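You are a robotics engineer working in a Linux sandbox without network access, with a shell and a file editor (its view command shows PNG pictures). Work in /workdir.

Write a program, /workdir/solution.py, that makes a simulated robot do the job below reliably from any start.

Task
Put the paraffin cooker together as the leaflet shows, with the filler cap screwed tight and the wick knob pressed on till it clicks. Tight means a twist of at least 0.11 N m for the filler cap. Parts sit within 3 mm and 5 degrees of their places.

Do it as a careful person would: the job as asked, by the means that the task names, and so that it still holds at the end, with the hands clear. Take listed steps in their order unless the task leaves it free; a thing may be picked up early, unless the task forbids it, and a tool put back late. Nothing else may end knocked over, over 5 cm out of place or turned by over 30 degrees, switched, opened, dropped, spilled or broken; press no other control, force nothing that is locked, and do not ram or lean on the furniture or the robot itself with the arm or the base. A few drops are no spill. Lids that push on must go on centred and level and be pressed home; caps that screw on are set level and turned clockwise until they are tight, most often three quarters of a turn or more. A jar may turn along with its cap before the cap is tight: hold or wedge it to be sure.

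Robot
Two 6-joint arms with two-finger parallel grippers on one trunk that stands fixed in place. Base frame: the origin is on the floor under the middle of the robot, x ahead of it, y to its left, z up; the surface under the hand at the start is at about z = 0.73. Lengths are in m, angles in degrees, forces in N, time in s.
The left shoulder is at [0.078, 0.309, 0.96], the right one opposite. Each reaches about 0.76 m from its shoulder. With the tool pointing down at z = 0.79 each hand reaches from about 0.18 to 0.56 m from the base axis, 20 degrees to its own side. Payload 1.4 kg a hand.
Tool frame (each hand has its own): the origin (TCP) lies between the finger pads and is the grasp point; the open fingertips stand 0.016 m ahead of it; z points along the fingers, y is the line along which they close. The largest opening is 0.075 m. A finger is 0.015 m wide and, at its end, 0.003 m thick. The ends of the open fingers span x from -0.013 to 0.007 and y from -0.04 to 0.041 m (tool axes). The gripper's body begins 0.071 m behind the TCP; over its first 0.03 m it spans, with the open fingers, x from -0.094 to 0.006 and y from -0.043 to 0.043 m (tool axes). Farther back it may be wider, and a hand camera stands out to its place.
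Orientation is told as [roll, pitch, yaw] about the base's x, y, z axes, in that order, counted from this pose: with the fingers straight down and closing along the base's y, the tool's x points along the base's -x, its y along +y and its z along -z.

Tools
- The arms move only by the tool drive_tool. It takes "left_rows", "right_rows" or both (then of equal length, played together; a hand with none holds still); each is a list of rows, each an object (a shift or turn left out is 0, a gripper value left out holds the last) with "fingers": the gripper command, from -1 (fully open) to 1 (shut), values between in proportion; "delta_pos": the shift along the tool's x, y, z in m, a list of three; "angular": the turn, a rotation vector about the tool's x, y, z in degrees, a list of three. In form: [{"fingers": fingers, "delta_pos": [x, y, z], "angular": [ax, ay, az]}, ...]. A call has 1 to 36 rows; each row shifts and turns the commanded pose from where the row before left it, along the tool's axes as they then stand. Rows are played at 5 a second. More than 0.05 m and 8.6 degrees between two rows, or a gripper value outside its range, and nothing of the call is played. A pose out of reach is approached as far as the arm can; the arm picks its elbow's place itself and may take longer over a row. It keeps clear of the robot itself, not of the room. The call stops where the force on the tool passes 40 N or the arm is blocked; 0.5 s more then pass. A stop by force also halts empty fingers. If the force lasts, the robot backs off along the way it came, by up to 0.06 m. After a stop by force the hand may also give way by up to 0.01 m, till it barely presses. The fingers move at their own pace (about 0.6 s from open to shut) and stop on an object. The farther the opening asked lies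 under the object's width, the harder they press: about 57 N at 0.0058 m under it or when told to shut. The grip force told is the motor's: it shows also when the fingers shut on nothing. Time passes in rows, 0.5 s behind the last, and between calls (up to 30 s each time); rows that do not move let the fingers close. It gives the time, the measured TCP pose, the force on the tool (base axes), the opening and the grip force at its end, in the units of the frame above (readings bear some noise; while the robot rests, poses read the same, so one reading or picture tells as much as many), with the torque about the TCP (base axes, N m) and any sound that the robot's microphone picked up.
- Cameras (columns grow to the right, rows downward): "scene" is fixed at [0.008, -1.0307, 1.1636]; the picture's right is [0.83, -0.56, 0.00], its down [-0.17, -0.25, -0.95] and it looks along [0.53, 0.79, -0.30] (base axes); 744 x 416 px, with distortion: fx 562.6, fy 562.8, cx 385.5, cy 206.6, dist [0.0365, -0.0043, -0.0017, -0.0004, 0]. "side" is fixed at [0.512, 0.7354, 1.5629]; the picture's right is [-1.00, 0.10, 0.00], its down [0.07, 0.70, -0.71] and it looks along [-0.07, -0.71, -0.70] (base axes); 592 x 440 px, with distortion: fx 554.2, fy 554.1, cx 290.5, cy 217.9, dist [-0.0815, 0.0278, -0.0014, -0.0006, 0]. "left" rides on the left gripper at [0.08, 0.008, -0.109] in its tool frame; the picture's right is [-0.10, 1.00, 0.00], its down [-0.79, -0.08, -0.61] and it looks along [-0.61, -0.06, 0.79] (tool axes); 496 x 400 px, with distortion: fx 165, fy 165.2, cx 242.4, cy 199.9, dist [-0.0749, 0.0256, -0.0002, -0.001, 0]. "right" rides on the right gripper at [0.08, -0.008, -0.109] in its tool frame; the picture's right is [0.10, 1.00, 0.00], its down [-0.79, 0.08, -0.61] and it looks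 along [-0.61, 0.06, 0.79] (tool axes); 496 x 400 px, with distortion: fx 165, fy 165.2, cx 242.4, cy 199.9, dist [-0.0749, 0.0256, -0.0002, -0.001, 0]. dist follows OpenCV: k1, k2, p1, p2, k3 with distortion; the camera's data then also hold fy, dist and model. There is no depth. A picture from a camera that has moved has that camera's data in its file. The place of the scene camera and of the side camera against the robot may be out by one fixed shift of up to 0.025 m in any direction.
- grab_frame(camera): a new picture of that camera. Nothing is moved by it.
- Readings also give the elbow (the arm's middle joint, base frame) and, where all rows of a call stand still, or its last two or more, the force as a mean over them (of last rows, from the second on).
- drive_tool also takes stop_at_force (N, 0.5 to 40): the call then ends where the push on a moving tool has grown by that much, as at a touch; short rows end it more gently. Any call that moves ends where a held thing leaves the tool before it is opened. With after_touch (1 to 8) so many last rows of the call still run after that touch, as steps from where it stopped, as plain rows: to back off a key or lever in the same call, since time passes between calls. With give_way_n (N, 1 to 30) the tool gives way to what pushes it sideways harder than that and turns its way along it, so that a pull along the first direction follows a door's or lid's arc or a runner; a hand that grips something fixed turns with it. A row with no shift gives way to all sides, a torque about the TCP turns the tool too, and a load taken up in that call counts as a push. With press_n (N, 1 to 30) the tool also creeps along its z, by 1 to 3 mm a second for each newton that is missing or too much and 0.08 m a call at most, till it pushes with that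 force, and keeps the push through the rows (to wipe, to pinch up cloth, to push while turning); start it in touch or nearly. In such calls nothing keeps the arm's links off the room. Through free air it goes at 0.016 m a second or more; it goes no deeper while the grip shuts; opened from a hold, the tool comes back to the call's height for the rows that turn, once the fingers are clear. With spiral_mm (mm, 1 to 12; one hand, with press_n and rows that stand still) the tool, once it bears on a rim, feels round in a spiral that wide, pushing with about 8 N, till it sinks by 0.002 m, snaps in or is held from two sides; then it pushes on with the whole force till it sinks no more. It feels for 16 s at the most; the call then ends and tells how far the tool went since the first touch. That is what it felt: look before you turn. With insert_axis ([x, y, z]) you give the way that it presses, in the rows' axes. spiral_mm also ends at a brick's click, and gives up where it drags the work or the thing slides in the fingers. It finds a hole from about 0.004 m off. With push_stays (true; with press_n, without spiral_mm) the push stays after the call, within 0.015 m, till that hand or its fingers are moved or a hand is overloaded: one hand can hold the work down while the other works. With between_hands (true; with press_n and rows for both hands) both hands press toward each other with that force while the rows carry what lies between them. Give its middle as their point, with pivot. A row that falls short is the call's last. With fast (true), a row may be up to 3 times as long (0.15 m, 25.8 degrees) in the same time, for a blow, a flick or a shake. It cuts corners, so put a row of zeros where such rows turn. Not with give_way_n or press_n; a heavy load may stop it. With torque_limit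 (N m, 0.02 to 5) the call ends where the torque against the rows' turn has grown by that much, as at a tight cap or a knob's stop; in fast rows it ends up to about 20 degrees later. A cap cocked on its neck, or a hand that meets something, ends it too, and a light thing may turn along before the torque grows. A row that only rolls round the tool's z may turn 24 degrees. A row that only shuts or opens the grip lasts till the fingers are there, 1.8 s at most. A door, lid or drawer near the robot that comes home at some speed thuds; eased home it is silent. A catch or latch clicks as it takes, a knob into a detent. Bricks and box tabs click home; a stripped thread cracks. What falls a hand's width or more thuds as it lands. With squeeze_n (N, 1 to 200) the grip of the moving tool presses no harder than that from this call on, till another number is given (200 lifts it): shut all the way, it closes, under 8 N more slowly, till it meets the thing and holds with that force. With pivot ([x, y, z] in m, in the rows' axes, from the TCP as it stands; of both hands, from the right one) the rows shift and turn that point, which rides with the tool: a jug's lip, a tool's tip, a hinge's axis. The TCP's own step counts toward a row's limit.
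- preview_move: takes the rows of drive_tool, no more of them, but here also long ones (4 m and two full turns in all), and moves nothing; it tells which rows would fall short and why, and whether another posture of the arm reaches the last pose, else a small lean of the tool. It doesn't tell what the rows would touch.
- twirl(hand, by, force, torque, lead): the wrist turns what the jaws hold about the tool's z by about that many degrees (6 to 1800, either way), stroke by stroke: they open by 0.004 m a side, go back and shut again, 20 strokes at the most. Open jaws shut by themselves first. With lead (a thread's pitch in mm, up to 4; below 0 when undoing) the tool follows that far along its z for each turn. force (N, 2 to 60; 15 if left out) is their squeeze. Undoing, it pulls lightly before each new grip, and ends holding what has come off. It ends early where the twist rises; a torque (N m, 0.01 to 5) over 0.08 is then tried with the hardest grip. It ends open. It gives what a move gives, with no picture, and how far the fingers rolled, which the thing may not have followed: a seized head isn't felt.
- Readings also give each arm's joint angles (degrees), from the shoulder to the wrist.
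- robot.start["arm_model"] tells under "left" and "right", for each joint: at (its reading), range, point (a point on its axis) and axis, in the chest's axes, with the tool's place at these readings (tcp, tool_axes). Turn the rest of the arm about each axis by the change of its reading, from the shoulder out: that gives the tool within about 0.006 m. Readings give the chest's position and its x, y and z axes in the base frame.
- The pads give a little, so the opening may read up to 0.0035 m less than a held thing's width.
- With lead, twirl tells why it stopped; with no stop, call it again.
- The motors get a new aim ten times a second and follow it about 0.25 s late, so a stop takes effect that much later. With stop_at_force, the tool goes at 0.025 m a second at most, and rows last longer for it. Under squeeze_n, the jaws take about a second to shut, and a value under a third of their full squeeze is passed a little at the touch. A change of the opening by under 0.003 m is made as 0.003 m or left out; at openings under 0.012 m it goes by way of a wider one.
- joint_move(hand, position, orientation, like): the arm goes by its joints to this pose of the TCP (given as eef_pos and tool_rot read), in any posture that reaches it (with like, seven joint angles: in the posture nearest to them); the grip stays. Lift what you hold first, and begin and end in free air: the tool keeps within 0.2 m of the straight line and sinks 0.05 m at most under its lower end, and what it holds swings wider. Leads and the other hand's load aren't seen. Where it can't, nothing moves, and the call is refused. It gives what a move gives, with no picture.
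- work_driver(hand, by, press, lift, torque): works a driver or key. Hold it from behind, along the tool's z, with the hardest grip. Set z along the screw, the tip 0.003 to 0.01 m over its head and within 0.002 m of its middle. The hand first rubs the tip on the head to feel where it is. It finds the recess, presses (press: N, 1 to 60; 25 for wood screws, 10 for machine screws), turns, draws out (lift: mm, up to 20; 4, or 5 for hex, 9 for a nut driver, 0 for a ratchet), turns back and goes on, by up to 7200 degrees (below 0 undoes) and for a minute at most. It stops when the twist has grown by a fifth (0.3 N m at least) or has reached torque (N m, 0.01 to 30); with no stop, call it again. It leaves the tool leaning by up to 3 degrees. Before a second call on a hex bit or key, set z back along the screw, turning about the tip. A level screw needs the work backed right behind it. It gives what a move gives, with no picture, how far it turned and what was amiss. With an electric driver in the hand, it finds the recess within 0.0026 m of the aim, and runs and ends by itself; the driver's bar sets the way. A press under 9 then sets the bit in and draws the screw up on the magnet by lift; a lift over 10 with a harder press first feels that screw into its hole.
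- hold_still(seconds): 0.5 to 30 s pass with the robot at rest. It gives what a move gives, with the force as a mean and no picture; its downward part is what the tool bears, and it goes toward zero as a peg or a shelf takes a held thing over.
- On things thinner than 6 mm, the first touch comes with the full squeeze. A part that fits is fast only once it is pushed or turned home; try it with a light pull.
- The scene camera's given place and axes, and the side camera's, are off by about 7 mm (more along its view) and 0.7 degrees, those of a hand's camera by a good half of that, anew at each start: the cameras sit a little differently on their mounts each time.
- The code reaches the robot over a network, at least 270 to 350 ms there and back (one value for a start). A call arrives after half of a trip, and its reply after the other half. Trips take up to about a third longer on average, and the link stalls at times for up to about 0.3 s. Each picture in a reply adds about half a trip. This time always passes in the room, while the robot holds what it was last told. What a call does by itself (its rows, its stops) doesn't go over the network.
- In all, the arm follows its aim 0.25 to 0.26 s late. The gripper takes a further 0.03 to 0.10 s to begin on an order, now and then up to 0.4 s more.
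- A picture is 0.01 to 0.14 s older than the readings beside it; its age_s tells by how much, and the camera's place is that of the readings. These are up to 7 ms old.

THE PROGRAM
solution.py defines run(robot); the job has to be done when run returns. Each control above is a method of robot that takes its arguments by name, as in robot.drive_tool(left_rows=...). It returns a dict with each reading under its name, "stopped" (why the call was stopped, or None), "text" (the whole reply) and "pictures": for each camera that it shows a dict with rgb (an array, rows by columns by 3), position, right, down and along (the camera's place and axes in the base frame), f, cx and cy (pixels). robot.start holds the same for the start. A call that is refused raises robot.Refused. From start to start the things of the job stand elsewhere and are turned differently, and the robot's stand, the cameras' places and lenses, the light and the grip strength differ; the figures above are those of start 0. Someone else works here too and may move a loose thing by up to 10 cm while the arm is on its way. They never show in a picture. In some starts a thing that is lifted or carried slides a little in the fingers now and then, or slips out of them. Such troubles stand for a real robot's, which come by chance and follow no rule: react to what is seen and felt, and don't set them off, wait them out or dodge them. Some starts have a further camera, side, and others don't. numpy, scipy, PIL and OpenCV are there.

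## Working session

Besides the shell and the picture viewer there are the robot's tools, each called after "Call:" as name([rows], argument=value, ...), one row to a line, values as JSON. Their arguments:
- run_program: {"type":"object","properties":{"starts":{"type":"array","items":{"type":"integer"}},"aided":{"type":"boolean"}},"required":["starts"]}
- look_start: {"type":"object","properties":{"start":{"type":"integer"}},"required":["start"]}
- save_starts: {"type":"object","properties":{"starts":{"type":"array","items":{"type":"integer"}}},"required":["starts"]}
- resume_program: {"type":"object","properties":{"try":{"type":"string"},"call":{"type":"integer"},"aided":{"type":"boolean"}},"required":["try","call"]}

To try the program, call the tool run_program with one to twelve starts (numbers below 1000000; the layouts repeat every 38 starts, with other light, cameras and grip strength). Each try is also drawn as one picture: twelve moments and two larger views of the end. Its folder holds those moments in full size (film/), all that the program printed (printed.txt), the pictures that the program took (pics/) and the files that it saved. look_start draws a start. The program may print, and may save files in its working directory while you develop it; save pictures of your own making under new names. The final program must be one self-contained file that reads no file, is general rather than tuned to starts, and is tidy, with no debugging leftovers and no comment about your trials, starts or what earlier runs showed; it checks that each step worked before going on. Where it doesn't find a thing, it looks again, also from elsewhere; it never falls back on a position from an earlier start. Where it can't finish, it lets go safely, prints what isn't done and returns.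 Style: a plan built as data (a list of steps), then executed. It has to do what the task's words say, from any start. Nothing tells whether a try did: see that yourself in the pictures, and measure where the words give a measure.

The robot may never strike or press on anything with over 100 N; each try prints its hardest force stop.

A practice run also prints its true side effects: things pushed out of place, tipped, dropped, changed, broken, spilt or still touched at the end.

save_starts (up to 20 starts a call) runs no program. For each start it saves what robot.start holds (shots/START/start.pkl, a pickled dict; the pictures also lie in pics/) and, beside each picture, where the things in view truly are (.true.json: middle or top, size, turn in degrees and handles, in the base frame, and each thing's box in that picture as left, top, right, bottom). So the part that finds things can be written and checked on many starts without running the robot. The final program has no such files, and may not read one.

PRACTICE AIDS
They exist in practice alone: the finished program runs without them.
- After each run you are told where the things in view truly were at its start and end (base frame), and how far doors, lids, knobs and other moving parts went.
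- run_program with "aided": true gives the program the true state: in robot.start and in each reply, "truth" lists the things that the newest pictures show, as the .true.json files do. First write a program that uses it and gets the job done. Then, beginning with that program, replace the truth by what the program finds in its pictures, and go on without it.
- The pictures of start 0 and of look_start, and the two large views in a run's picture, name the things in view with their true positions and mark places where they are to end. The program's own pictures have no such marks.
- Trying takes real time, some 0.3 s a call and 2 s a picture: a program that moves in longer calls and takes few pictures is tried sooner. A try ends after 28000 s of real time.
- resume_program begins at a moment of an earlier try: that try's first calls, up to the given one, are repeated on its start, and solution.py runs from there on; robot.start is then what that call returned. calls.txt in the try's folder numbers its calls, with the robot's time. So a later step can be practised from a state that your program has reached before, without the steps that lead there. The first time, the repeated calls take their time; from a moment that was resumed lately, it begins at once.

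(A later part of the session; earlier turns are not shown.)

```bash
cd /workdir && cat src/geom.py src/shape.py src/view.py
```

```text
"""Assembles a paraffin cooker with two arms, steering by the hand cameras."""
import collections
import contextlib
import itertools

import cv2
import numpy as np
from scipy.spatial import ConvexHull
from scipy.spatial.distance import cdist

# --------------------------------------------------------------------------- geometry

DEG = np.pi / 180
MM = 1e-3
TABLE = 0.73
UP = np.array([0.0, 0.0, 1.0])


def rot_x(a):
    c, s = np.cos(a), np.sin(a)
    return np.array([[1, 0, 0], [0, c, -s], [0, s, c]])


def rot_y(a):
    c, s = np.cos(a), np.sin(a)
    return np.array([[c, 0, s], [0, 1, 0], [-s, 0, c]])


def rot_z(a):
    c, s = np.cos(a), np.sin(a)
    return np.array([[c, -s, 0], [s, c, 0], [0, 0, 1]])


def rot_of(vector):
    return cv2.Rodrigues(np.array(vector, float))[0]


def vector_of(R):
    v = np.array([R[2, 1] - R[1, 2], R[0, 2] - R[2, 0], R[1, 0] - R[0, 1]]) / 2
    s, c = np.linalg.norm(v), (np.trace(R) - 1) / 2
    if s < 1e-6:
        return v if c > 0 else cv2.Rodrigues(np.array(R, float))[0].ravel()
    return v / s * np.arctan2(s, c)


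def frame(p=(0, 0, 0), R=None):
    T = np.eye(4)
    T[:3, 3] = p
    if R is not None:
        T[:3, :3] = R
    return T


def inverse(T):
    return frame(-T[:3, :3].T @ T[:3, 3], T[:3, :3].T)


def apply(T, points):
    return np.asarray(points, float) @ T[:3, :3].T + T[:3, 3]


def nudge(x):
    """The frame for a shift x[:3] and a turn x[3:]."""
    return frame(x[:3], rot_of(x[3:]))


def shifted(T, by):
    return frame(T[:3, 3] + by, T[:3, :3])


def unit(v):
    return v / (np.linalg.norm(v, axis=-1, keepdims=True) + 1e-12)


def wrap(a, period=2 * np.pi):
    return (a + period / 2) % period - period / 2


def heading(T):
    return np.arctan2(T[1, 0], T[0, 0])


def turned(T, by):
    return T @ frame(R=rot_z(by))


# --------------------------------------------------------------------------- shapes

# Colour directions along which a material stands out from what lies behind it.
ANY, GREEN, RED, DARK, LIGHT, BRASS = range(6)
TINTS = np.array([[0, 0, 0], [-1.0, 0.9, 0.1], [0.7, -1.0, 0.0], [-0.58, -0.58, -0.58],
                  [0.58, 0.58, 0.58], [0.6, 0.3, -1.0]])


class Lathe:
    """A solid of revolution about an upright axis through `at`.

    The profile (r, z in mm) runs from the bottom outward, up and back in. `marks` has a letter
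    for each corner: 's' is an edge where it is on the outline, 'c' is one wherever it is seen,
    '.' is none. A capital makes the outline of the face that follows an edge too, as does '|'.
    """

    def __init__(self, profile, marks, tint=ANY, at=(0, 0)):
        self.rz = np.array(profile, float) * MM
        self.marks, self.tint = marks, tint
        self.at = np.array([at[0], at[1], 0.0]) * MM
        step = np.diff(self.rz, axis=0)
        self.normals = unit(np.c_[step[:, 1], -step[:, 0]])

    def edges(self, eye, spacing):
        """Points, tangents, outward directions and tints of the edges for an eye."""
        e, out = eye - self.at, []
        far, bearing = np.hypot(e[0], e[1]), np.arctan2(e[1], e[0])
        last = len(self.normals) - 1
        for i, ((r, z), mark) in enumerate(zip(self.rz, self.marks)):
            n0, n1 = self.normals[i - 1], self.normals[min(i, last)]
            if mark in 'sScC':
                count = int(np.clip(2 * np.pi * r / spacing, 14, 110))
                a = (np.arange(count) + 0.5) * 2 * np.pi / count
                radial = np.c_[np.cos(a), np.sin(a), 0 * a]
                dr, dz = radial @ e - r, e[2] - z
                outline = (n0[0] * dr + n0[1] * dz > 0) != (n1[0] * dr + n1[1] * dz > 0)
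                keep = outline | (mark in 'cC')
                n = unit(n0 + n1)
                out.append(np.c_[self.at + radial * r + UP * z, -np.sin(a), np.cos(a), 0 * a,
                                 radial * n[0] + UP * n[1], outline * self.tint][keep])
            if mark in 'SC|' and i <= last and abs(n1[0]) > 0.2:
                cosine = (r - n1[1] * (e[2] - z) / n1[0]) / max(far, 1e-9)
                if abs(cosine) < 0.98:
                    r1, z1 = self.rz[i + 1]
                    count = int(np.clip(np.hypot(r1 - r, z1 - z) / spacing, 2, 30))
                    t = ((np.arange(count) + 0.5) / count)[:, None]
                    for a in (bearing + np.arccos(cosine), bearing - np.arccos(cosine)):
                        radial = np.array([np.cos(a), np.sin(a), 0])
                        start, run = self.at + radial * r + UP * z, radial * (r1 - r) + UP * (z1 - z)
                        rest = np.r_[unit(run), radial * n1[0] + UP * n1[1], self.tint]
                        out.append(np.c_[start + t * run, np.tile(rest, (count, 1))])
        return out

    def first_hit(self, start, run):
        """For each ray start + t * run, the least t > 0 at which it meets the solid."""
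        p = start - self.at
        (r0, z0), (dr, dz) = self.rz[:-1].T, np.diff(self.rz, axis=0).T
        dz = np.where(np.abs(dz) < 2e-5, 2e-5, dz)
        k0, k1 = dz * r0 + dr * (p[:, 2:] - z0), dr * run[:, 2:]
        a = dz ** 2 * (run[:, :2] ** 2).sum(1)[:, None] - k1 ** 2
        b = dz ** 2 * (p[:, :2] * run[:, :2]).sum(1)[:, None] - k0 * k1
        c = dz ** 2 * (p[:, :2] ** 2).sum(1)[:, None] - k0 ** 2
        best = np.full(len(p), np.inf)
        with np.errstate(invalid='ignore', divide='ignore'):
            root = np.sqrt(b * b - a * c)
            for t in ((-b - root) / a, (-b + root) / a):
                s = (p[:, 2:] + t * run[:, 2:] - z0) / dz
                best = np.minimum(best, np.where((t > 0) & (s >= 0) & (s <= 1), t, np.inf).min(1))
        return best


class Block:
    """A convex solid, given by its corners in mm; `lines` are pairs of corners that show as edges."""

    def __init__(self, corners, lines=(), tint=ANY):
        self.corners = np.array(corners, float) * MM
        self.planes = np.unique(ConvexHull(self.corners).equations.round(7), axis=0)
        self.lines, self.tint = lines, tint

    def edges(self, eye, spacing):
        out = []
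        for i, j in self.lines:
            a, b = self.corners[i], self.corners[j]
            faces = self.planes[np.abs(self.planes @ np.r_[(a + b) / 2, 1]) < 1e-5]
            facing = faces @ np.r_[eye, 1] > 0
            if facing.any() and not facing.all():
                count = int(np.clip(np.linalg.norm(b - a) / spacing, 2, 30))
                t = ((np.arange(count) + 0.5) / count)[:, None]
                rest = np.r_[unit(b - a), unit(faces[:, :3].sum(0)), self.tint]
                out.append(np.c_[a + t * (b - a), np.tile(rest, (count, 1))])
        return out

    def first_hit(self, start, run, grow=0.0):
        height = start @ self.planes[:, :3].T + self.planes[:, 3] - grow
        slope = run @ self.planes[:, :3].T
        t = -height / np.where(np.abs(slope) < 1e-12, 1e-12, slope)
        enter = np.maximum(np.where(slope < 0, t, -np.inf).max(1), 0)
        leave = np.where(slope >= 0, t, np.inf).min(1)
        return np.where(enter < leave, enter, np.inf)


def box(low, high, turn=0.0, tint=ANY, shows=True):
    corners = np.array([(x, y, z) for x in (low[0], high[0]) for y in (low[1], high[1])
                        for z in (low[2], high[2])], float)
    lines = [(i, i | bit) for i in range(8) for bit in (1, 2, 4) if not i & bit]
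    return Block(corners @ rot_z(turn).T, lines if shows else (), tint)


# --------------------------------------------------------------------------- pictures

def sample(image, uv):
    flat = uv.reshape(-1, 2).astype(np.float32)
    count = len(flat)
    flat = np.r_[flat, np.zeros((-count % 512 or 512, 2), np.float32)].reshape(-1, 512, 2)
    values = cv2.remap(image, flat, None, cv2.INTER_LINEAR, borderMode=cv2.BORDER_REPLICATE)
    return values.reshape(-1, image.shape[2])[:count].reshape(uv.shape[:-1] + image.shape[2:])


class Picture:
    """One camera picture with its lens; points are given in the camera's frame."""

    def __init__(self, data):
        self.rgb = np.asarray(data['rgb'], np.float32)
        self.smooth = cv2.GaussianBlur(self.rgb, (0, 0), 0.6)
        self.focal = np.array([data['f'], data.get('fy', data['f'])], float)
        self.centre = np.array([data['cx'], data['cy']], float)
        self.dist = np.array(data.get('dist', [0] * 5), float)
        u, _, vt = np.linalg.svd(np.array([data['right'], data['down'], data['along']], float).T)
        self.told = frame(data['position'], u @ vt)

    def project(self, X):
        z = np.maximum(X[..., 2], 1e-3)
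        x, y = X[..., 0] / z, X[..., 1] / z
        k1, k2, p1, p2, k3 = self.dist
        r = x * x + y * y
        q = np.minimum(r, 4.5)
        k = 1 + q * (k1 + q * (k2 + q * k3))
        return np.stack([x * k + 2 * p1 * x * y + p2 * (r + 2 * x * x),
                         y * k + p1 * (r + 2 * y * y) + 2 * p2 * x * y], -1) * self.focal + self.centre

    def inside(self, uv, margin=4):
        rows, columns = self.rgb.shape[:2]
        return ((uv >= margin) & (uv < [columns - 1 - margin, rows - 1 - margin])).all(-1)

    def sample(self, uv):
        return sample(self.smooth, uv)

    def across(self, X, tangent, outward):
        """Picture places of edge points and the edges' outward normals there."""
        uv = self.project(X)
        t = unit(self.project(X + 1e-4 * tangent) - uv)
        n = np.stack([t[..., 1], -t[..., 0]], -1)
        side = ((self.project(X + 1e-4 * outward) - uv) * n).sum(-1, keepdims=True)
        return uv, np.where(side < 0, -n, n)

    def contrast(self, uv, normal, tint, offsets):
        """How strong an edge of the right colour is at each offset along the normals."""
        steps = np.r_[offsets[0] - 0.5, offsets, offsets[-1] + 0.5]
        places = uv[:, None] + normal[:, None] * steps[:, None]
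        along = 0.8 * np.c_[-normal[:, 1], normal[:, 0]][:, None]
        values = (self.sample(places + along) + self.sample(places - along)) / 2
        return edge_strength(values[:, :-2] - values[:, 2:], tint[:, None])


def edge_strength(step, tint):
    """The part of a colour step (inside less outside) that speaks for an edge of this tint."""
    return np.where(tint == ANY, np.linalg.norm(step, axis=-1), (step * TINTS[tint]).sum(-1) * 1.5)


def hidden(solids, points, eye):
    """Which points the solids hide from the eye; all in the solids' frame."""
    run = eye - points
    out = np.zeros(len(points), bool)
    for solid in solids:
        out |= solid.first_hit(points, run) < 1
    return out


def edge_points(solids, eye, spacing):
    """The edge points of a shape that the shape itself leaves in view."""
    rows = [r for solid in solids for r in solid.edges(eye, spacing)]
    if not rows:
        return np.zeros((0, 10))
    E = np.concatenate(rows)
    return E[~hidden(solids, E[:, :3] + 0.4 * MM * E[:, 6:9], eye)]
```

```bash
cd /workdir && cat src/hand.py src/parts.py src/arm.py
```

```text
# --------------------------------------------------------------------------- the hand's shape

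WIDEST = 0.075
# Cuts through a finger, in mm in the tool frame: z, least x, thickness.
FINGER = np.array([(16, -11, 3), (0, -24, 6), (-20, -37, 11), (-40, -57, 19), (-59, -92, 25), (-71, -92, 25)])
FINGER_FRONT = 7
PINCH = np.array([-1.0, 0.0, 6.0]) * MM


def hand_blocks(opening):
    """Convex pieces of the gripper in the tool frame, for telling what it hides."""
    blocks = [box((-94, -45, -101), (8, 45, -60), shows=False),
              box((-80, -31, -230), (-13, 31, -101), shows=False)]
    for side in (-1, 1):
        for pair in zip(FINGER, FINGER[1:]):
            blocks.append(Block([(x, side * (opening / MM / 2 + y), z) for z, back, thick in pair
                                 for x in (back, FINGER_FRONT) for y in (0, thick)]))
    return blocks


def hand_balls(opening, camera_side):
    """Balls (x, y, z, radius) that fill the fingers, the gripper's body, the wrist and the camera."""
    balls = []
    for z in (14.5, 11, 7, 2, -4, -11, -19, -28, -38, -50, -62):
        back, thick = (np.interp(-z, -FINGER[:, 0], FINGER[:, k]) for k in (1, 2))
        r = thick / 2
        for x in np.linspace(back + r, FINGER_FRONT - r, int(np.clip((FINGER_FRONT - back) / thick, 2, 4))):
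            balls += [(x, side * (opening / MM / 2 + r), z, r) for side in (-1, 1)]
    balls += [(x, y, z, 15) for x in (-81, -56, -31, -6) for y in (-32, 0, 32) for z in (-74, -89)]
    balls += [(-46, 0, z, 37) for z in (-120, -150, -180, -210)]
    balls += [(x, 0, -122, 10) for x in (10, 30, 50)] + [(87, 8 * camera_side, -118, 17)]
    return np.array(balls, float) * MM


def finger_edges():
    """Points on the outline of the open fingers, as the hand's camera sees it."""
    heights = np.array([16.4, 8, 0, -10, -20, -30, -40])
    inner = np.c_[[-10.5, -18.3, -24.1, -30.2, -36.4, -42.6], np.full(6, 39.1), heights[:6]]
    outer = np.c_[[5.7, 5.7, 6.1, 5.9, 6.7, 6.4, 6.9], [40.8, 42.3, 43.5, 45.2, 48.3, 53.1, 56.5], heights]
    rows = []
    for side in (-1, 1):
        for line, outward in ((inner * [1, side, 1], -side), (outer * [1, side, 1], side)):
            for a, b in zip(line, line[1:]):
                rows += [np.r_[(a + t * (b - a)) * MM, unit(b - a), 0, outward, 0, DARK] for t in (0.25, 0.75)]
        rows.append(np.r_[np.array([5.7, 40 * side, 16.4]) * MM, 0, 1, 0, 0, 0, 1, DARK])
    return np.array(rows)


# --------------------------------------------------------------------------- the parts

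class Grip:
    """A way to hold a part; lengths in mm.

    The fingers, `width` apart, reach down to `tip` over the part's foot. They pinch at `ahead` and
    `aside` of its axis, seen along the hand's heading, and stand off by `gap` while they are open.
    """

    def __init__(self, width, tip, gap=9, ahead=0, aside=0, square=False):
        self.width, self.tip = width * MM, tip * MM
        self.opening = min((width + 2 * gap) * MM, WIDEST)
        self.offset = np.array([ahead, aside, 0]) * MM
        self.square = square
        self.release = max(width + 8, 13) * MM

    def holds(self, opening):
        return max(self.width - 0.005, 0.001) < opening < self.width + 0.003

    def tool(self, foot, yaw, lean):
        """The tool's frame for this grip on an upright part."""
        R = attitude(yaw, lean)
        corners = np.array([(FINGER_FRONT, 0, 16), (FINGER[0, 1], 0, 16)]) * MM
        height = self.tip - ((corners - PINCH) @ R[2]).min()
        return frame(foot + rot_z(yaw) @ self.offset + height * UP - R @ PINCH, R)


class Kind:
    """What one sort of thing looks like, what room it takes and how it is held.

    `spots` are points (x, y, z, tint) of a telling colour. `bulk` lists upright rings (x, y, inner
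    radius, outer radius, foot, top) and `slabs` boxes (least corner, greatest corner), all in mm.
    `keyed` things repeat only every quarter turn.
    """

    def __init__(self, radius, height, solids, spots=(), bulk=None, slabs=(), grips=(), keyed=False):
        self.radius, self.height = radius * MM, height * MM
        self.solids, self.grips, self.keyed = solids, grips, keyed
        self.spots = np.reshape(spots, (-1, 4)) * [MM, MM, MM, 1]
        self.middle = UP * self.height / 2
        self.solid = not slabs
        self.size = np.hypot(self.radius, self.height / 2) * 1.05
        rings = [(0, 0, 0, radius, 0, height)] if bulk is None else bulk
        rows = [(x, y, (z0 + z1) / 2, (r1 - r0) / 2 if r0 else r1, 1e4, (z1 - z0) / 2, (r1 + r0) / 2 if r0 else 0)
                for x, y, r0, r1, z0, z1 in rings]
        rows += [(*np.add(low, high) / 2, *np.subtract(high, low) / 2, -1) for low, high in slabs]
        self.bulk = np.array(rows, float) * MM
        self.core = self.bulk[:, :3] + np.maximum(self.bulk[:, 6:], 0) * [1, 0, 0]
        self.balls = MM * np.array([spot for z in np.linspace(0, height, 2 + int(height / 40))
                                    for spot in ring(radius, z, 0, int(np.clip(radius / 2.5, 6, 28)))])


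def ring(radius, height, value, count=6, at=(0, 0)):
    return [(at[0] + radius * np.cos(a), at[1] + radius * np.sin(a), height, value)
            for a in np.arange(count) * 2 * np.pi / count]


def tube(inner, outer, height):
    return Lathe([(inner, 0), (outer, 0), (outer, height), (inner, height), (inner, 0)], '.Scc.')


def puck(radius, height, tint):
    return Lathe([(0, 0.3), (radius, 0.3), (radius, height - 0.4), (0, height - 0.4)], '.Ss.', tint)


def rod(at=(0, 0), foot=0):
    return Lathe(np.add([(0, 0), (4, 0), (6, 2), (6, 123), (4, 125), (0, 125)], (0, foot)), '.sS.s.', ANY, at)


NECK, SPINDLE = (0, 76.9), (-76.9, 0)
SOCKETS = [(56.55 * x, 56.55 * y) for x in (1, -1) for y in (1, -1)]
IN_SOCKET = (80, 75, 49.5)
RACK_HOLES, RACK_FLOOR = [(x, 0) for x in (-67.5, -22.5, 22.5, 67.5)], 6

GREEN_RING = Kind(99, 50, [], ring(80, 38, GREEN, 16))
BARE_TANK = Kind(99, 86, [
    Lathe([(0, 0), (88, 0), (95.8, 6), (99.2, 22), (97.3, 41.6), (92.7, 51.4), (50, 53), (50, 64.5)],
          '..ssss..', GREEN),
    Lathe([(50, 64.5), (54.8, 64.5), (54.8, 74.8), (52, 74.8), (52, 68), (26.5, 68), (26.5, 73.5), (23.6, 73.5),
           (23.6, 52), (17.9, 52), (17.9, 72.2), (13.2, 72.2), (13.2, 82.7), (0, 82.7)], '..c....c..c.s.')])
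TANK = Kind(99, 86, [
    *BARE_TANK.solids,
    Lathe([(12.4, 50), (12.4, 78.4), (9.4, 78.4), (9.4, 50)], '|cc.', ANY, NECK),
    Lathe([(6.6, 50), (6.6, 70.3), (2.2, 70.3), (2.2, 86), (0, 86)], '|c|s.', ANY, SPINDLE),
    *(Lathe([(9.6, 50), (9.6, 75), (6.3, 75), (6.3, 50)], '|cc.', ANY, at) for at in SOCKETS)],
    spots=ring(8, 66, BRASS, 6, NECK) + ring(3, 62, BRASS, 3, SPINDLE),
    bulk=[(0, 0, 0, 99, 0, 53), (0, 0, 0, 55, 0, 75), (0, 0, 0, 14, 0, 83), (*NECK, 0, 12.5, 0, 79),
          (*SPINDLE, 0, 6.6, 0, 86), *((*at, 0, 9.6, 0, 75) for at in SOCKETS)], keyed=True)
STRAINER = Kind(12, 32, [Lathe([(0, 0.4), (8.4, 0.4), (8.4, 22), (11.7, 22), (11.7, 32), (7, 32), (7, 3), (0, 3)],
                               '.S.Scc..')], ring(9, 31, LIGHT), grips=[Grip(24, 22.5)])
KNOB = Kind(15, 19, [puck(14.4, 19, ANY)], ring(9, 15, DARK), grips=[Grip(30, 4)])
CAP = Kind(17, 23, [puck(16.7, 23, RED)], ring(11, 19, RED), grips=[Grip(34, 5)])
CARRIER = Kind(22.6, 38, [Lathe([(18.2, 0), (22.6, 0), (22.6, 23), (22.6, 38), (18.2, 38), (18.2, 0)], '.SCcc.')],
               ring(20.4, 37, LIGHT), grips=[Grip(45, 27)])
INNER_TUBE = Kind(18, 85, [tube(14.6, 17.8, 85)], ring(12, 70, DARK), grips=[Grip(36, 50)])
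OUTER_TUBE = Kind(30, 84, [tube(26.8, 29.9, 84)], ring(24, 70, DARK), grips=[Grip(60, 52)])
JACKET = Kind(50, 94, [tube(47.2, 49.9, 94.2)], bulk=[(0, 0, 47, 50, 0, 94)],
              grips=[Grip(3, 72, gap=6, aside=y) for y in (-48.5, 48.5)])
SPREADER = Kind(24, 27, [Lathe([(0, 0), (13, 0), (13, 10.4), (23.5, 10.4), (23.5, 12.4), (6.2, 12.4), (6.2, 26.5),
                                (0, 26.5)], '...ss|c.')], ring(16, 12, BRASS),
                bulk=[(0, 0, 0, 24, 0, 12.5), (0, 0, 0, 6, 0, 27)], grips=[Grip(12, 15)])
LEG = Kind(6, 125, [rod()], grips=[Grip(12, 98)])
TOP = Kind(99, 28, [Lathe([(55.7, 11.6), (98.5, 11.6), (98.5, 28.5), (96, 28.5), (96, 15), (55.7, 15), (55.7, 11.6)],
                          'sSs..s.', GREEN)], ring(77, 15, GREEN, 12),
           bulk=[(0, 0, 55, 99, 0, 15), (0, 0, 95, 99, 0, 28)],
           grips=[Grip(44, 4, aside=y) for y in (-77, 77)], keyed=True)
TOP_SOCKETS = Kind(90, 12, [Lathe([(0, 0), (9.6, 0), (9.6, 11.6)], '.S.', GREEN, at) for at in SOCKETS])
POT_STAND = Kind(92.5, 30.5, [Lathe([(85, 0), (92.5, 0), (92.5, 8.5), (85, 8.5), (85, 0)], 'ssss.', DARK),
                              *(box((33, -3, 2), (87, 3, 30.5), k * np.pi / 2, DARK) for k in range(4))],
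                 ring(88.5, 4, DARK, 12), bulk=[(0, 0, 85, 92.5, 0, 8.5)],
                 slabs=[((33, -3, 0), (87, 3, 30.5)), ((-87, -3, 0), (-33, 3, 30.5)),
                        ((-3, 33, 0), (3, 87, 30.5)), ((-3, -87, 0), (3, -33, 30.5))],
                 grips=[Grip(6, 8, ahead=x, square=True) for x in (-50, 45)], keyed=True)
RACK = Kind(92, 28, [box((-89, -17, 0), (89, 17, 28))], bulk=[], slabs=[((-90, -18, 0), (90, 18, 29))], keyed=True)
FULL_RACK = Kind(92, 131, [*RACK.solids, *(rod(at, RACK_FLOOR) for at in RACK_HOLES)], keyed=True)
PACK = Kind(80, 36, [box((-75, -27.5, 0), (75, 27.5, 36))], [(x, y, 34, BRASS) for x in (-60, 0, 60) for y in (-21, 21)],
            bulk=[], slabs=[((-77, -29, 0), (77, 29, 38))], keyed=True)
LEAFLET = Kind(225, 262, [Block([(x + dx, y, z) for dx in (0, 2) for y in (-210, 210) for x, z in ((-74, 4), (74, 261))],
                                [(0, 1), (0, 2), (1, 3), (2, 3)], LIGHT)],
               [(x, y, z, LIGHT) for x, z in ((-69, 13), (-30, 80), (69, 252)) for y in (-200, 200)], bulk=[],
               slabs=[((-76 + 19 * k, -212, 0), (110, 212, 37 + 33 * k)) for k in range(8)], keyed=True)
ROBOT_STAND = Kind(1, 1, [], bulk=[(60, y, 0, 68, 0, 270) for y in (-300, 300)],
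                   slabs=[((-120, -480, 0), (163, 480, 152))])


# --------------------------------------------------------------------------- the arms

UPPER, FORE, LINK, NOSE, OFFSET, BEND = 0.264, 0.2523, 0.074, 0.1664, 0.044, 13.76 * DEG
DOWN = np.diag([-1.0, 1.0, -1.0])
LOWEST = np.array([-140, -80, 22, -85, -84, -113]) * DEG
HIGHEST = np.array([140, 115, 170, 85, 84, 113]) * DEG


def attitude(yaw, lean):
    """The tool's axes, fingers closing on a level line and leaning away from the camera."""
    return rot_z(yaw) @ rot_y(-lean) @ DOWN


def tool_yaw(T):
    return np.arctan2(-T[0, 1], T[1, 1])


class Arm:
    """Kinematics of one arm, and its errors as the tracker has estimated them.

    `errors` holds the joints' offsets (6), the base's shift and turn (6), the give of four joints
    under their load (4), the camera's seat (6) and what is left over in the present pose (6).
    """

    SPREAD = np.r_[np.array([1.5, 1.2, 1.2, 2.5, 2.0, 1.5]) * DEG, 0.013, 0.006, 0.003,
                   np.array([0.7, 1.0, 1.2]) * DEG, np.array([0.1, 0.2, 0.5, 0.3]) * DEG,
                   0.0025, 0.003, 0.006, np.full(3, 0.4 * DEG), np.full(3, 0.0006), np.full(3, 0.2 * DEG)]
    SEAT, REST = slice(16, 22), slice(22, 28)

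    def __init__(self, name):
        self.name = name
        self.side = 1 if name == 'left' else -1
        self.base = np.array([0.06, 0.3 * self.side, 0.96])
        self.errors = np.zeros(28)
        self.errors[12:16] = np.array([0.03, 0.12, 0.5, 0.3]) * DEG
        self.slots = self.mount = self.reading = self.seen_at = None
        self.opening = 0.075

    def chain(self, q):
        """The tool's frame and the places of shoulder, elbow and the two wrist joints."""
        A = rot_z(q[0])
        joints = [self.base + 0.02 * A[:, 0]]
        for a, length in ((q[1], UPPER), (q[1] + q[2] - BEND, FORE), (q[1] + q[2] + q[3], LINK)):
            joints.append(joints[-1] + length * (np.sin(a) * A[:, 0] + np.cos(a) * UP))
        R = A @ rot_y(q[1] + q[2] + q[3] - np.pi) @ rot_x(q[4]) @ DOWN @ rot_z(q[5])
        return frame(joints[-1] + NOSE * R[:, 2] + OFFSET * R[:, 0], R), np.array(joints)

    def solve(self, T):
        """Joint angles for a tool frame, and their least room to a limit (below 0: out of reach)."""
        R = T[:3, :3]
        w = T[:3, 3] - NOSE * R[:, 2] - OFFSET * R[:, 0] - self.base
        bearing = np.arctan2(w[1], w[0])
        local = rot_z(-bearing) @ R
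        sway = np.arcsin(np.clip(local[1, 2], -1, 1))
        pitch = np.arctan2(local[0, 2], local[2, 2]) % (2 * np.pi)
        M = (rot_y(pitch - np.pi) @ rot_x(sway) @ DOWN).T @ local
        r, z = np.hypot(w[0], w[1]) - 0.02 - LINK * np.sin(pitch), w[2] - LINK * np.cos(pitch)
        cosine = (r * r + z * z - UPPER ** 2 - FORE ** 2) / (2 * UPPER * FORE)
        fold = np.arccos(np.clip(cosine, -1, 1))
        lift = np.arctan2(r, z) - np.arctan2(FORE * np.sin(fold), UPPER + FORE * np.cos(fold))
        q = np.array([bearing, lift, fold + BEND, pitch - lift - fold - BEND, sway, np.arctan2(M[1, 0], M[0, 0])])
        return q, self.room(q) - max(abs(cosine) - 1, 0) * 10

    @staticmethod
    def room(q):
        """The least angle to a joint's limit; near full stretch the elbow's counts for less."""
        return min(((q - LOWEST) * [1, 1, 0.3, 1, 1, 1]).min(), (HIGHEST - q).min())

    def footing(self, errors):
        return frame(self.base) @ nudge(errors[6:12]) @ frame(-self.base)

    def actual(self, reading, errors=None):
        """Where the tool truly is when it reads so."""
        e = self.errors if errors is None else errors
        q = self.solve(reading)[0]
        tool, joints = self.chain(q)
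        centres = np.r_[(joints[:-1] + joints[1:]) / 2, [joints[3], apply(tool, (-0.04, 0, -0.09))]]
        weights = -9.81 * np.array([1.5, 1.0, 0.45, 0.4, 0.7])[:, None] * UP
        across = rot_z(q[0])[:, 1]
        axes = (across, across, across, rot_z(q[0]) @ rot_y(q[1] + q[2] + q[3] - np.pi)[:, 0])
        load = np.array([np.cross(centres[j:] - joints[j], weights[j:]).sum(0) @ axes[j] for j in range(4)])
        bent = q + e[:6] + np.r_[0, e[12:16] * (load - [8.0, 5.0, 0.4, 0.0]), 0]
        return self.footing(e) @ self.chain(bent)[0] @ inverse(tool) @ reading @ nudge(e[self.REST])

    def reading_for(self, T):
        """What the tool has to read in order to be truly at T."""
        reading = T
        for _ in range(3):
            reading = reading @ inverse(self.actual(reading)) @ T
        return reading

    def posture(self, T):
        """Roughly the joint readings that put the tool truly at T, and their room to the limits."""
        q, room = self.solve(inverse(self.footing(self.errors)) @ T)
        q = q - self.errors[:6]
        return q, room if room < -5 * DEG else min(self.room(q), room + 5 * DEG)

    def balls(self, q, load):
        """Balls that fill the forearm and `load` (given in the tool frame) at these joint readings."""
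        tool, joints = self.chain(q + self.errors[:6])
        links = [joints[1], (joints[1] + joints[2]) / 2, joints[2], joints[3]]
        places = apply(self.footing(self.errors), np.r_[apply(tool, load[:, :3]), links])
        return np.c_[places, np.r_[load[:, 3], np.full(4, 0.045)]]

    @property
    def tool(self):
        return self.actual(self.reading)

    @property
    def eye(self):
        """The camera's frame in the tool's."""
        return self.mount @ nudge(self.errors[self.SEAT])
```

```bash
cd /workdir && cat src/track.py
```

```text
# --------------------------------------------------------------------------- tracking

def adjoint(T):
    R, (x, y, z) = T[:3, :3], T[:3, 3]
    return np.block([[R, np.array([[0, -z, y], [z, 0, -x], [-y, x, 0]]) @ R], [np.zeros((3, 3)), R]])


def twist(T):
    return np.r_[T[:3, 3], vector_of(T[:3, :3])]


def spread_of(sideways, upward, tilt, turn):
    """Standard deviations of a pose, from mm and degrees."""
    return np.array([sideways * MM, sideways * MM, upward * MM, tilt * DEG, tilt * DEG, turn * DEG])


class Thing:
    """A rigid thing; its pose is told in its parent: an arm's tool, another thing, or the base."""

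    def __init__(self, name, kind):
        self.name, self.kind = name, kind
        self.parent = self.pose = self.slots = None
        self.lost = True

    def lose(self):
        """From now on the pose only tells where the thing was last."""
        self.parent, self.pose, self.lost = None, self.world, True

    @property
    def world(self):
        if self.parent is None:
            return self.pose
        return (self.parent.tool if isinstance(self.parent, Arm) else self.parent.world) @ self.pose

    @property
    def place(self):
        return self.world[:3, 3]


class Shot:
    """A hand camera's picture with the readings that go with it."""

    def __init__(self, arm, data):
        self.arm, self.picture = arm, Picture(data)
        if arm.mount is None:
            arm.mount = inverse(arm.reading) @ self.picture.told
        self.reading = arm.reading = self.picture.told @ inverse(arm.mount)
        self.blocks = hand_blocks(arm.opening)

    @property
    def camera(self):
        return self.arm.actual(self.reading) @ self.arm.eye

    def blocked(self, X, grow=0.003):
        """Which points (camera frame) are out of the picture or behind the gripper."""
        out = ~self.picture.inside(self.picture.project(X), 5) | (X[:, 2] < 0.42 * np.linalg.norm(X, axis=1))
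        eye = self.arm.eye
        points = apply(eye, X)
        near = np.flatnonzero(~out & (points[:, 0] - eye[0, 3] < -0.45 * (points[:, 2] - eye[2, 3])))
        for block in self.blocks if len(near) else ():
            out[near] |= block.first_hit(points[near], eye[:3, 3] - points[near], grow) < 1
        return out


class Fit:
    """How a shape's edges sit in one picture: a correction to its pose, and how well they agree."""

    def __init__(self, shift, information=None, pull=None, quality=0.0, count=0):
        self.shift, self.information, self.pull = shift, information, pull
        self.quality, self.count = quality, count


def edge_offsets(picture, uv, normal, tint, width):
    """How far along its normal each edge point finds its edge, and how surely."""
    reach = max(2, round(2.5 * width))
    offsets = np.arange(-reach, reach + 0.01, 0.5)
    strength = picture.contrast(uv, normal, tint, offsets)
    a, b, c = strength[:, :-2], strength[:, 1:-1], strength[:, 2:]
    peak = np.where((b > a) & (b >= c) & (b > 5), b, 0)
    place = offsets[1:-1] + np.clip(0.25 * (a - c) / np.minimum(a - 2 * b + c, -1e-6), -0.3, 0.3)
    weight = peak / (peak + 15) * np.exp(-place ** 2 / (2 * width ** 2)) * peak / (peak.max(1, keepdims=True) + 1e-6)
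    total = weight.sum(1)
    return (weight * place).sum(1) / (total + 1e-9), total / (total + 0.25)


def fit_edges(picture, pose, points_for, prior, middle):
    """Moves a pose (camera frame) onto the picture's edges, as far as its covariance allows."""
    def in_picture(E, T):
        X = apply(T, E[:, :3])
        uv, normal = picture.across(X, E[:, 3:6] @ T[:3, :3].T, E[:, 6:9] @ T[:3, :3].T)
        return X, uv, normal

    def motion(P, T):
        ways = np.concatenate([np.tile(np.eye(3), (len(P), 1, 1)), np.cross(np.eye(3)[None], P[:, None])], 1)
        X = apply(T, P)
        return (picture.project(X[:, None] + 1e-5 * ways @ T[:3, :3].T) - picture.project(X)[:, None]) / 1e-5

    shift = np.zeros(6)
    E = points_for(pose)
    if len(E) < 10:
        return Fit(shift, count=len(E))
    G = motion(np.array([middle]), pose)[0].T
    wander = G @ prior @ G.T
    sigma = np.sqrt(np.linalg.eigvalsh(wander)[1])
    left = prior
    if sigma > 0.9:
        steps = np.arange(-1, 1.01, 1 / np.clip(np.ceil(3.5 * sigma), 4, 24)) * min(3.5 * sigma, 36)
        moves = np.stack(np.meshgrid(steps, steps), -1).reshape(-1, 2)
        some = E[::len(E) // 120 + 1]
        _, uv, normal = in_picture(some, pose)
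        at = uv + moves[:, None]
        strength = edge_strength(picture.sample(at - 1.3 * normal) - picture.sample(at + 1.3 * normal),
                                 some[None, :, 9].astype(int))
        cost = (moves @ np.linalg.inv(wander + np.eye(2)) * moves).sum(1)
        gain = prior @ G.T @ np.linalg.inv(wander + 0.05 * np.eye(2))
        shift = gain @ moves[np.argmax((strength / (np.abs(strength) + 25)).mean(1) - 0.006 * cost)]
        left = prior - gain @ G @ prior
    ways = motion(E[:, :3], pose)
    width = np.clip(np.sqrt(np.einsum('nik,ij,njk->n', ways, left, ways).mean()), 1.3, 4.0)
    stiffness = np.linalg.inv(prior)
    widths = np.r_[np.geomspace(width, 0.8, int(4 + 2 * width)), 0.8, 0.8]
    for i, width in enumerate(widths):
        T = pose @ nudge(shift)
        if i % 4 == 0:
            E = points_for(T)
            if len(E) < 10:
                return Fit(shift, count=len(E))
        _, uv, normal = in_picture(E, T)
        offset, weight = edge_offsets(picture, uv, normal, E[:, 9].astype(int), width)
        # Blur swells or shrinks an outline as a whole, so that is fitted along with the pose.
        J = np.c_[(motion(E[:, :3], T) * normal[:, None]).sum(-1), np.ones(len(E))]
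        H, g = J.T @ (J * weight[:, None]), J.T @ (weight * offset)
        swell = H[6, 6] + 1 / 0.3 ** 2
        information = H[:6, :6] - np.outer(H[:6, 6], H[:6, 6]) / swell
        pull = g[:6] - H[:6, 6] * g[6] / swell + information @ shift
        shift = np.linalg.solve(information + stiffness, pull)
    return Fit(shift, information, pull, weight.mean(), len(E))


class Tracker:
    """A Kalman filter over the arms' errors and the poses of the things."""

    def __init__(self, arms, things):
        self.arms, self.things = arms, things
        used = 0
        for item in [*arms, *things]:
            size = 28 if isinstance(item, Arm) else 6
            item.slots = slice(used, used + size)
            used += size
        self.cov = np.zeros((used, used))
        for arm in arms:
            self.reset(arm.slots, Arm.SPREAD)

    def reset(self, slots, spread):
        self.cov[slots, :] = 0
        self.cov[:, slots] = 0
        self.cov[slots, slots] = np.diag(spread ** 2)

    def state(self):
        return (self.cov.copy(), [arm.errors.copy() for arm in self.arms],
                [(thing.parent, thing.pose, thing.lost) for thing in self.things])

    def restore(self, state):
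        self.cov = state[0].copy()
        for arm, errors in zip(self.arms, state[1]):
            arm.errors = errors.copy()
        for thing, known in zip(self.things, state[2]):
            thing.parent, thing.pose, thing.lost = known

    def put(self, thing, parent, pose, spread):
        thing.parent, thing.pose, thing.lost = parent, pose, False
        self.reset(thing.slots, spread)

    def loosen(self, thing, spread, about=(0, 0, 0)):
        A = adjoint(frame(about))
        self.cov[thing.slots, thing.slots] += A @ np.diag(spread ** 2) @ A.T

    def loosen_along(self, thing, shift):
        self.cov[thing.slots, thing.slots][:3, :3] += np.outer(shift, shift)

    def turn(self, thing, by):
        """Turns a thing's frame about its axis, keeping what is known about where it stands."""
        thing.pose, A = turned(thing.pose, by), np.eye(len(self.cov))
        A[thing.slots, thing.slots] = adjoint(frame(R=rot_z(-by)))
        self.cov = A @ self.cov @ A.T

    def known(self):
        return [thing for thing in self.things if not thing.lost]

    def arrive(self, arm, reading):
        """Forgets the arm's leftover error, the more the farther it has moved."""
        if arm.seen_at is not None:
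            moved = twist(inverse(arm.seen_at) @ reading)
            keep = np.exp(-np.linalg.norm(moved[:3]) / 0.12 - np.linalg.norm(moved[3:]) / 0.4) * 0.97
            rest = slice(arm.slots.stop - 6, arm.slots.stop)
            arm.errors[Arm.REST] *= keep
            self.cov[rest, :] *= keep
            self.cov[:, rest] *= keep
            self.cov[rest, rest] += np.diag(Arm.SPREAD[Arm.REST] ** 2) * (1 - keep ** 2)
        arm.seen_at = reading

    def sensitivity(self, item, reading=None):
        """How the state moves a tool or a thing, in its own frame."""
        J = np.zeros((6, len(self.cov)))
        if isinstance(item, Arm):
            reading = item.reading if reading is None else reading
            back = inverse(item.actual(reading))
            for k in range(16):
                errors = item.errors.copy()
                errors[k] += 1e-5
                J[:, item.slots.start + k] = twist(back @ item.actual(reading, errors)) / 1e-5
            J[:, item.slots.stop - 6:item.slots.stop] = np.eye(6)
            return J
        if item.parent is not None:
            J += adjoint(inverse(item.pose)) @ self.sensitivity(item.parent)
        J[:, item.slots] += np.eye(6)
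        return J

    def correct(self, J, information, pull):
        """Takes in a measurement of J @ state, given by its information and information * value."""
        PJ = self.cov @ J.T
        gain = PJ @ np.linalg.inv(np.eye(len(J)) + information @ J @ PJ)
        step = gain @ pull
        self.cov = self.cov - gain @ information @ PJ.T
        self.cov = (self.cov + self.cov.T) / 2
        for arm in self.arms:
            arm.errors = arm.errors + step[arm.slots]
        for thing in self.known():
            thing.pose = thing.pose @ nudge(step[thing.slots])

    def reparent(self, thing, parent):
        """Leaves a thing where it is but lets it go with another parent from now on."""
        world, J = thing.world, self.sensitivity(thing)
        thing.parent, thing.pose = parent, np.eye(4)
        thing.pose = inverse(thing.world) @ world
        if parent is not None:
            J -= adjoint(inverse(thing.pose)) @ self.sensitivity(parent)
        A = np.eye(len(self.cov))
        A[thing.slots] = J
        self.cov = A @ self.cov @ A.T

    def covered(self, camera, X, but):
        """Which points (camera frame) lie behind other things."""
        out = np.zeros(len(X), bool)
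        for other in self.known():
            if other is not but:
                T = inverse(other.world) @ camera
                points, eye = apply(T, X), T[:3, 3]
                run = eye - points
                t = np.clip(((other.kind.middle - points) * run).sum(1) / (run * run).sum(1), 0, 1)
                near = np.linalg.norm(points + t[:, None] * run - other.kind.middle, axis=1) < other.kind.size
                if near.any():
                    out[near] |= hidden(other.kind.solids, points[near] + 0.003 * run[near], eye)
        return out

    def points_in_view(self, shot, thing, pose, camera):
        eye = inverse(pose)[:3, 3]
        E = edge_points(thing.kind.solids, eye, 2.5 * np.linalg.norm(eye - thing.kind.middle) / shot.picture.focal[0])
        E = E[~shot.blocked(apply(pose, E[:, :3]), 0.001 if thing.parent is shot.arm else 0.003)]
        return E[~self.covered(camera, apply(pose, E[:, :3] + 0.4 * MM * E[:, 6:9]), thing)]

    def measure(self, shot, thing, slack=None):
        """Fits a thing to a picture without changing the state."""
        arm, camera = shot.arm, shot.camera
        pose = inverse(camera) @ thing.world
        seen = adjoint(inverse(arm.eye)) @ self.sensitivity(arm, shot.reading)
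        seen[:, arm.slots.start + 16:arm.slots.start + 22] += np.eye(6)
        J = self.sensitivity(thing) - adjoint(inverse(pose)) @ seen
        A = adjoint(frame(thing.kind.middle))
        floor = A @ np.diag(spread_of(0.12, 0.2, 0.15, 0.15) ** 2) @ A.T
        prior = J @ self.cov @ J.T + floor + (0 if slack is None else A @ np.diag(slack ** 2) @ A.T)
        fit = fit_edges(shot.picture, pose, lambda T: self.points_in_view(shot, thing, T, camera),
                        prior, thing.kind.middle)
        fit.J, fit.floor = J, floor
        fit.surprise = np.sqrt(fit.shift @ np.linalg.solve(prior, fit.shift))
        return fit

    def accept(self, fit):
        blunt = np.linalg.inv(np.eye(6) + fit.information @ fit.floor)
        self.correct(fit.J, blunt @ fit.information, blunt @ fit.pull)

    def constrain(self, row, change, spread):
        """Takes in that `row` @ state has to change by this much."""
        self.correct(row[None], np.array([[spread ** -2]]), np.array([change / spread ** 2]))

    def seat_camera(self, shot):
        """Learns how the camera sits on the hand from the outline of the open fingers."""
        arm, E = shot.arm, finger_edges()
        J = np.zeros((6, len(self.cov)))
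        J[:, arm.slots.start + 16:arm.slots.start + 22] = -adjoint(arm.eye)
        floor = np.diag(spread_of(0.5, 0.7, 0.3, 0.3) ** 2)
        fit = fit_edges(shot.picture, inverse(arm.eye), lambda T: E, J @ self.cov @ J.T + floor, np.zeros(3))
        fit.J, fit.floor = J, floor
        if fit.quality > 0.5:
            self.accept(fit)
        return fit.quality > 0.5
```

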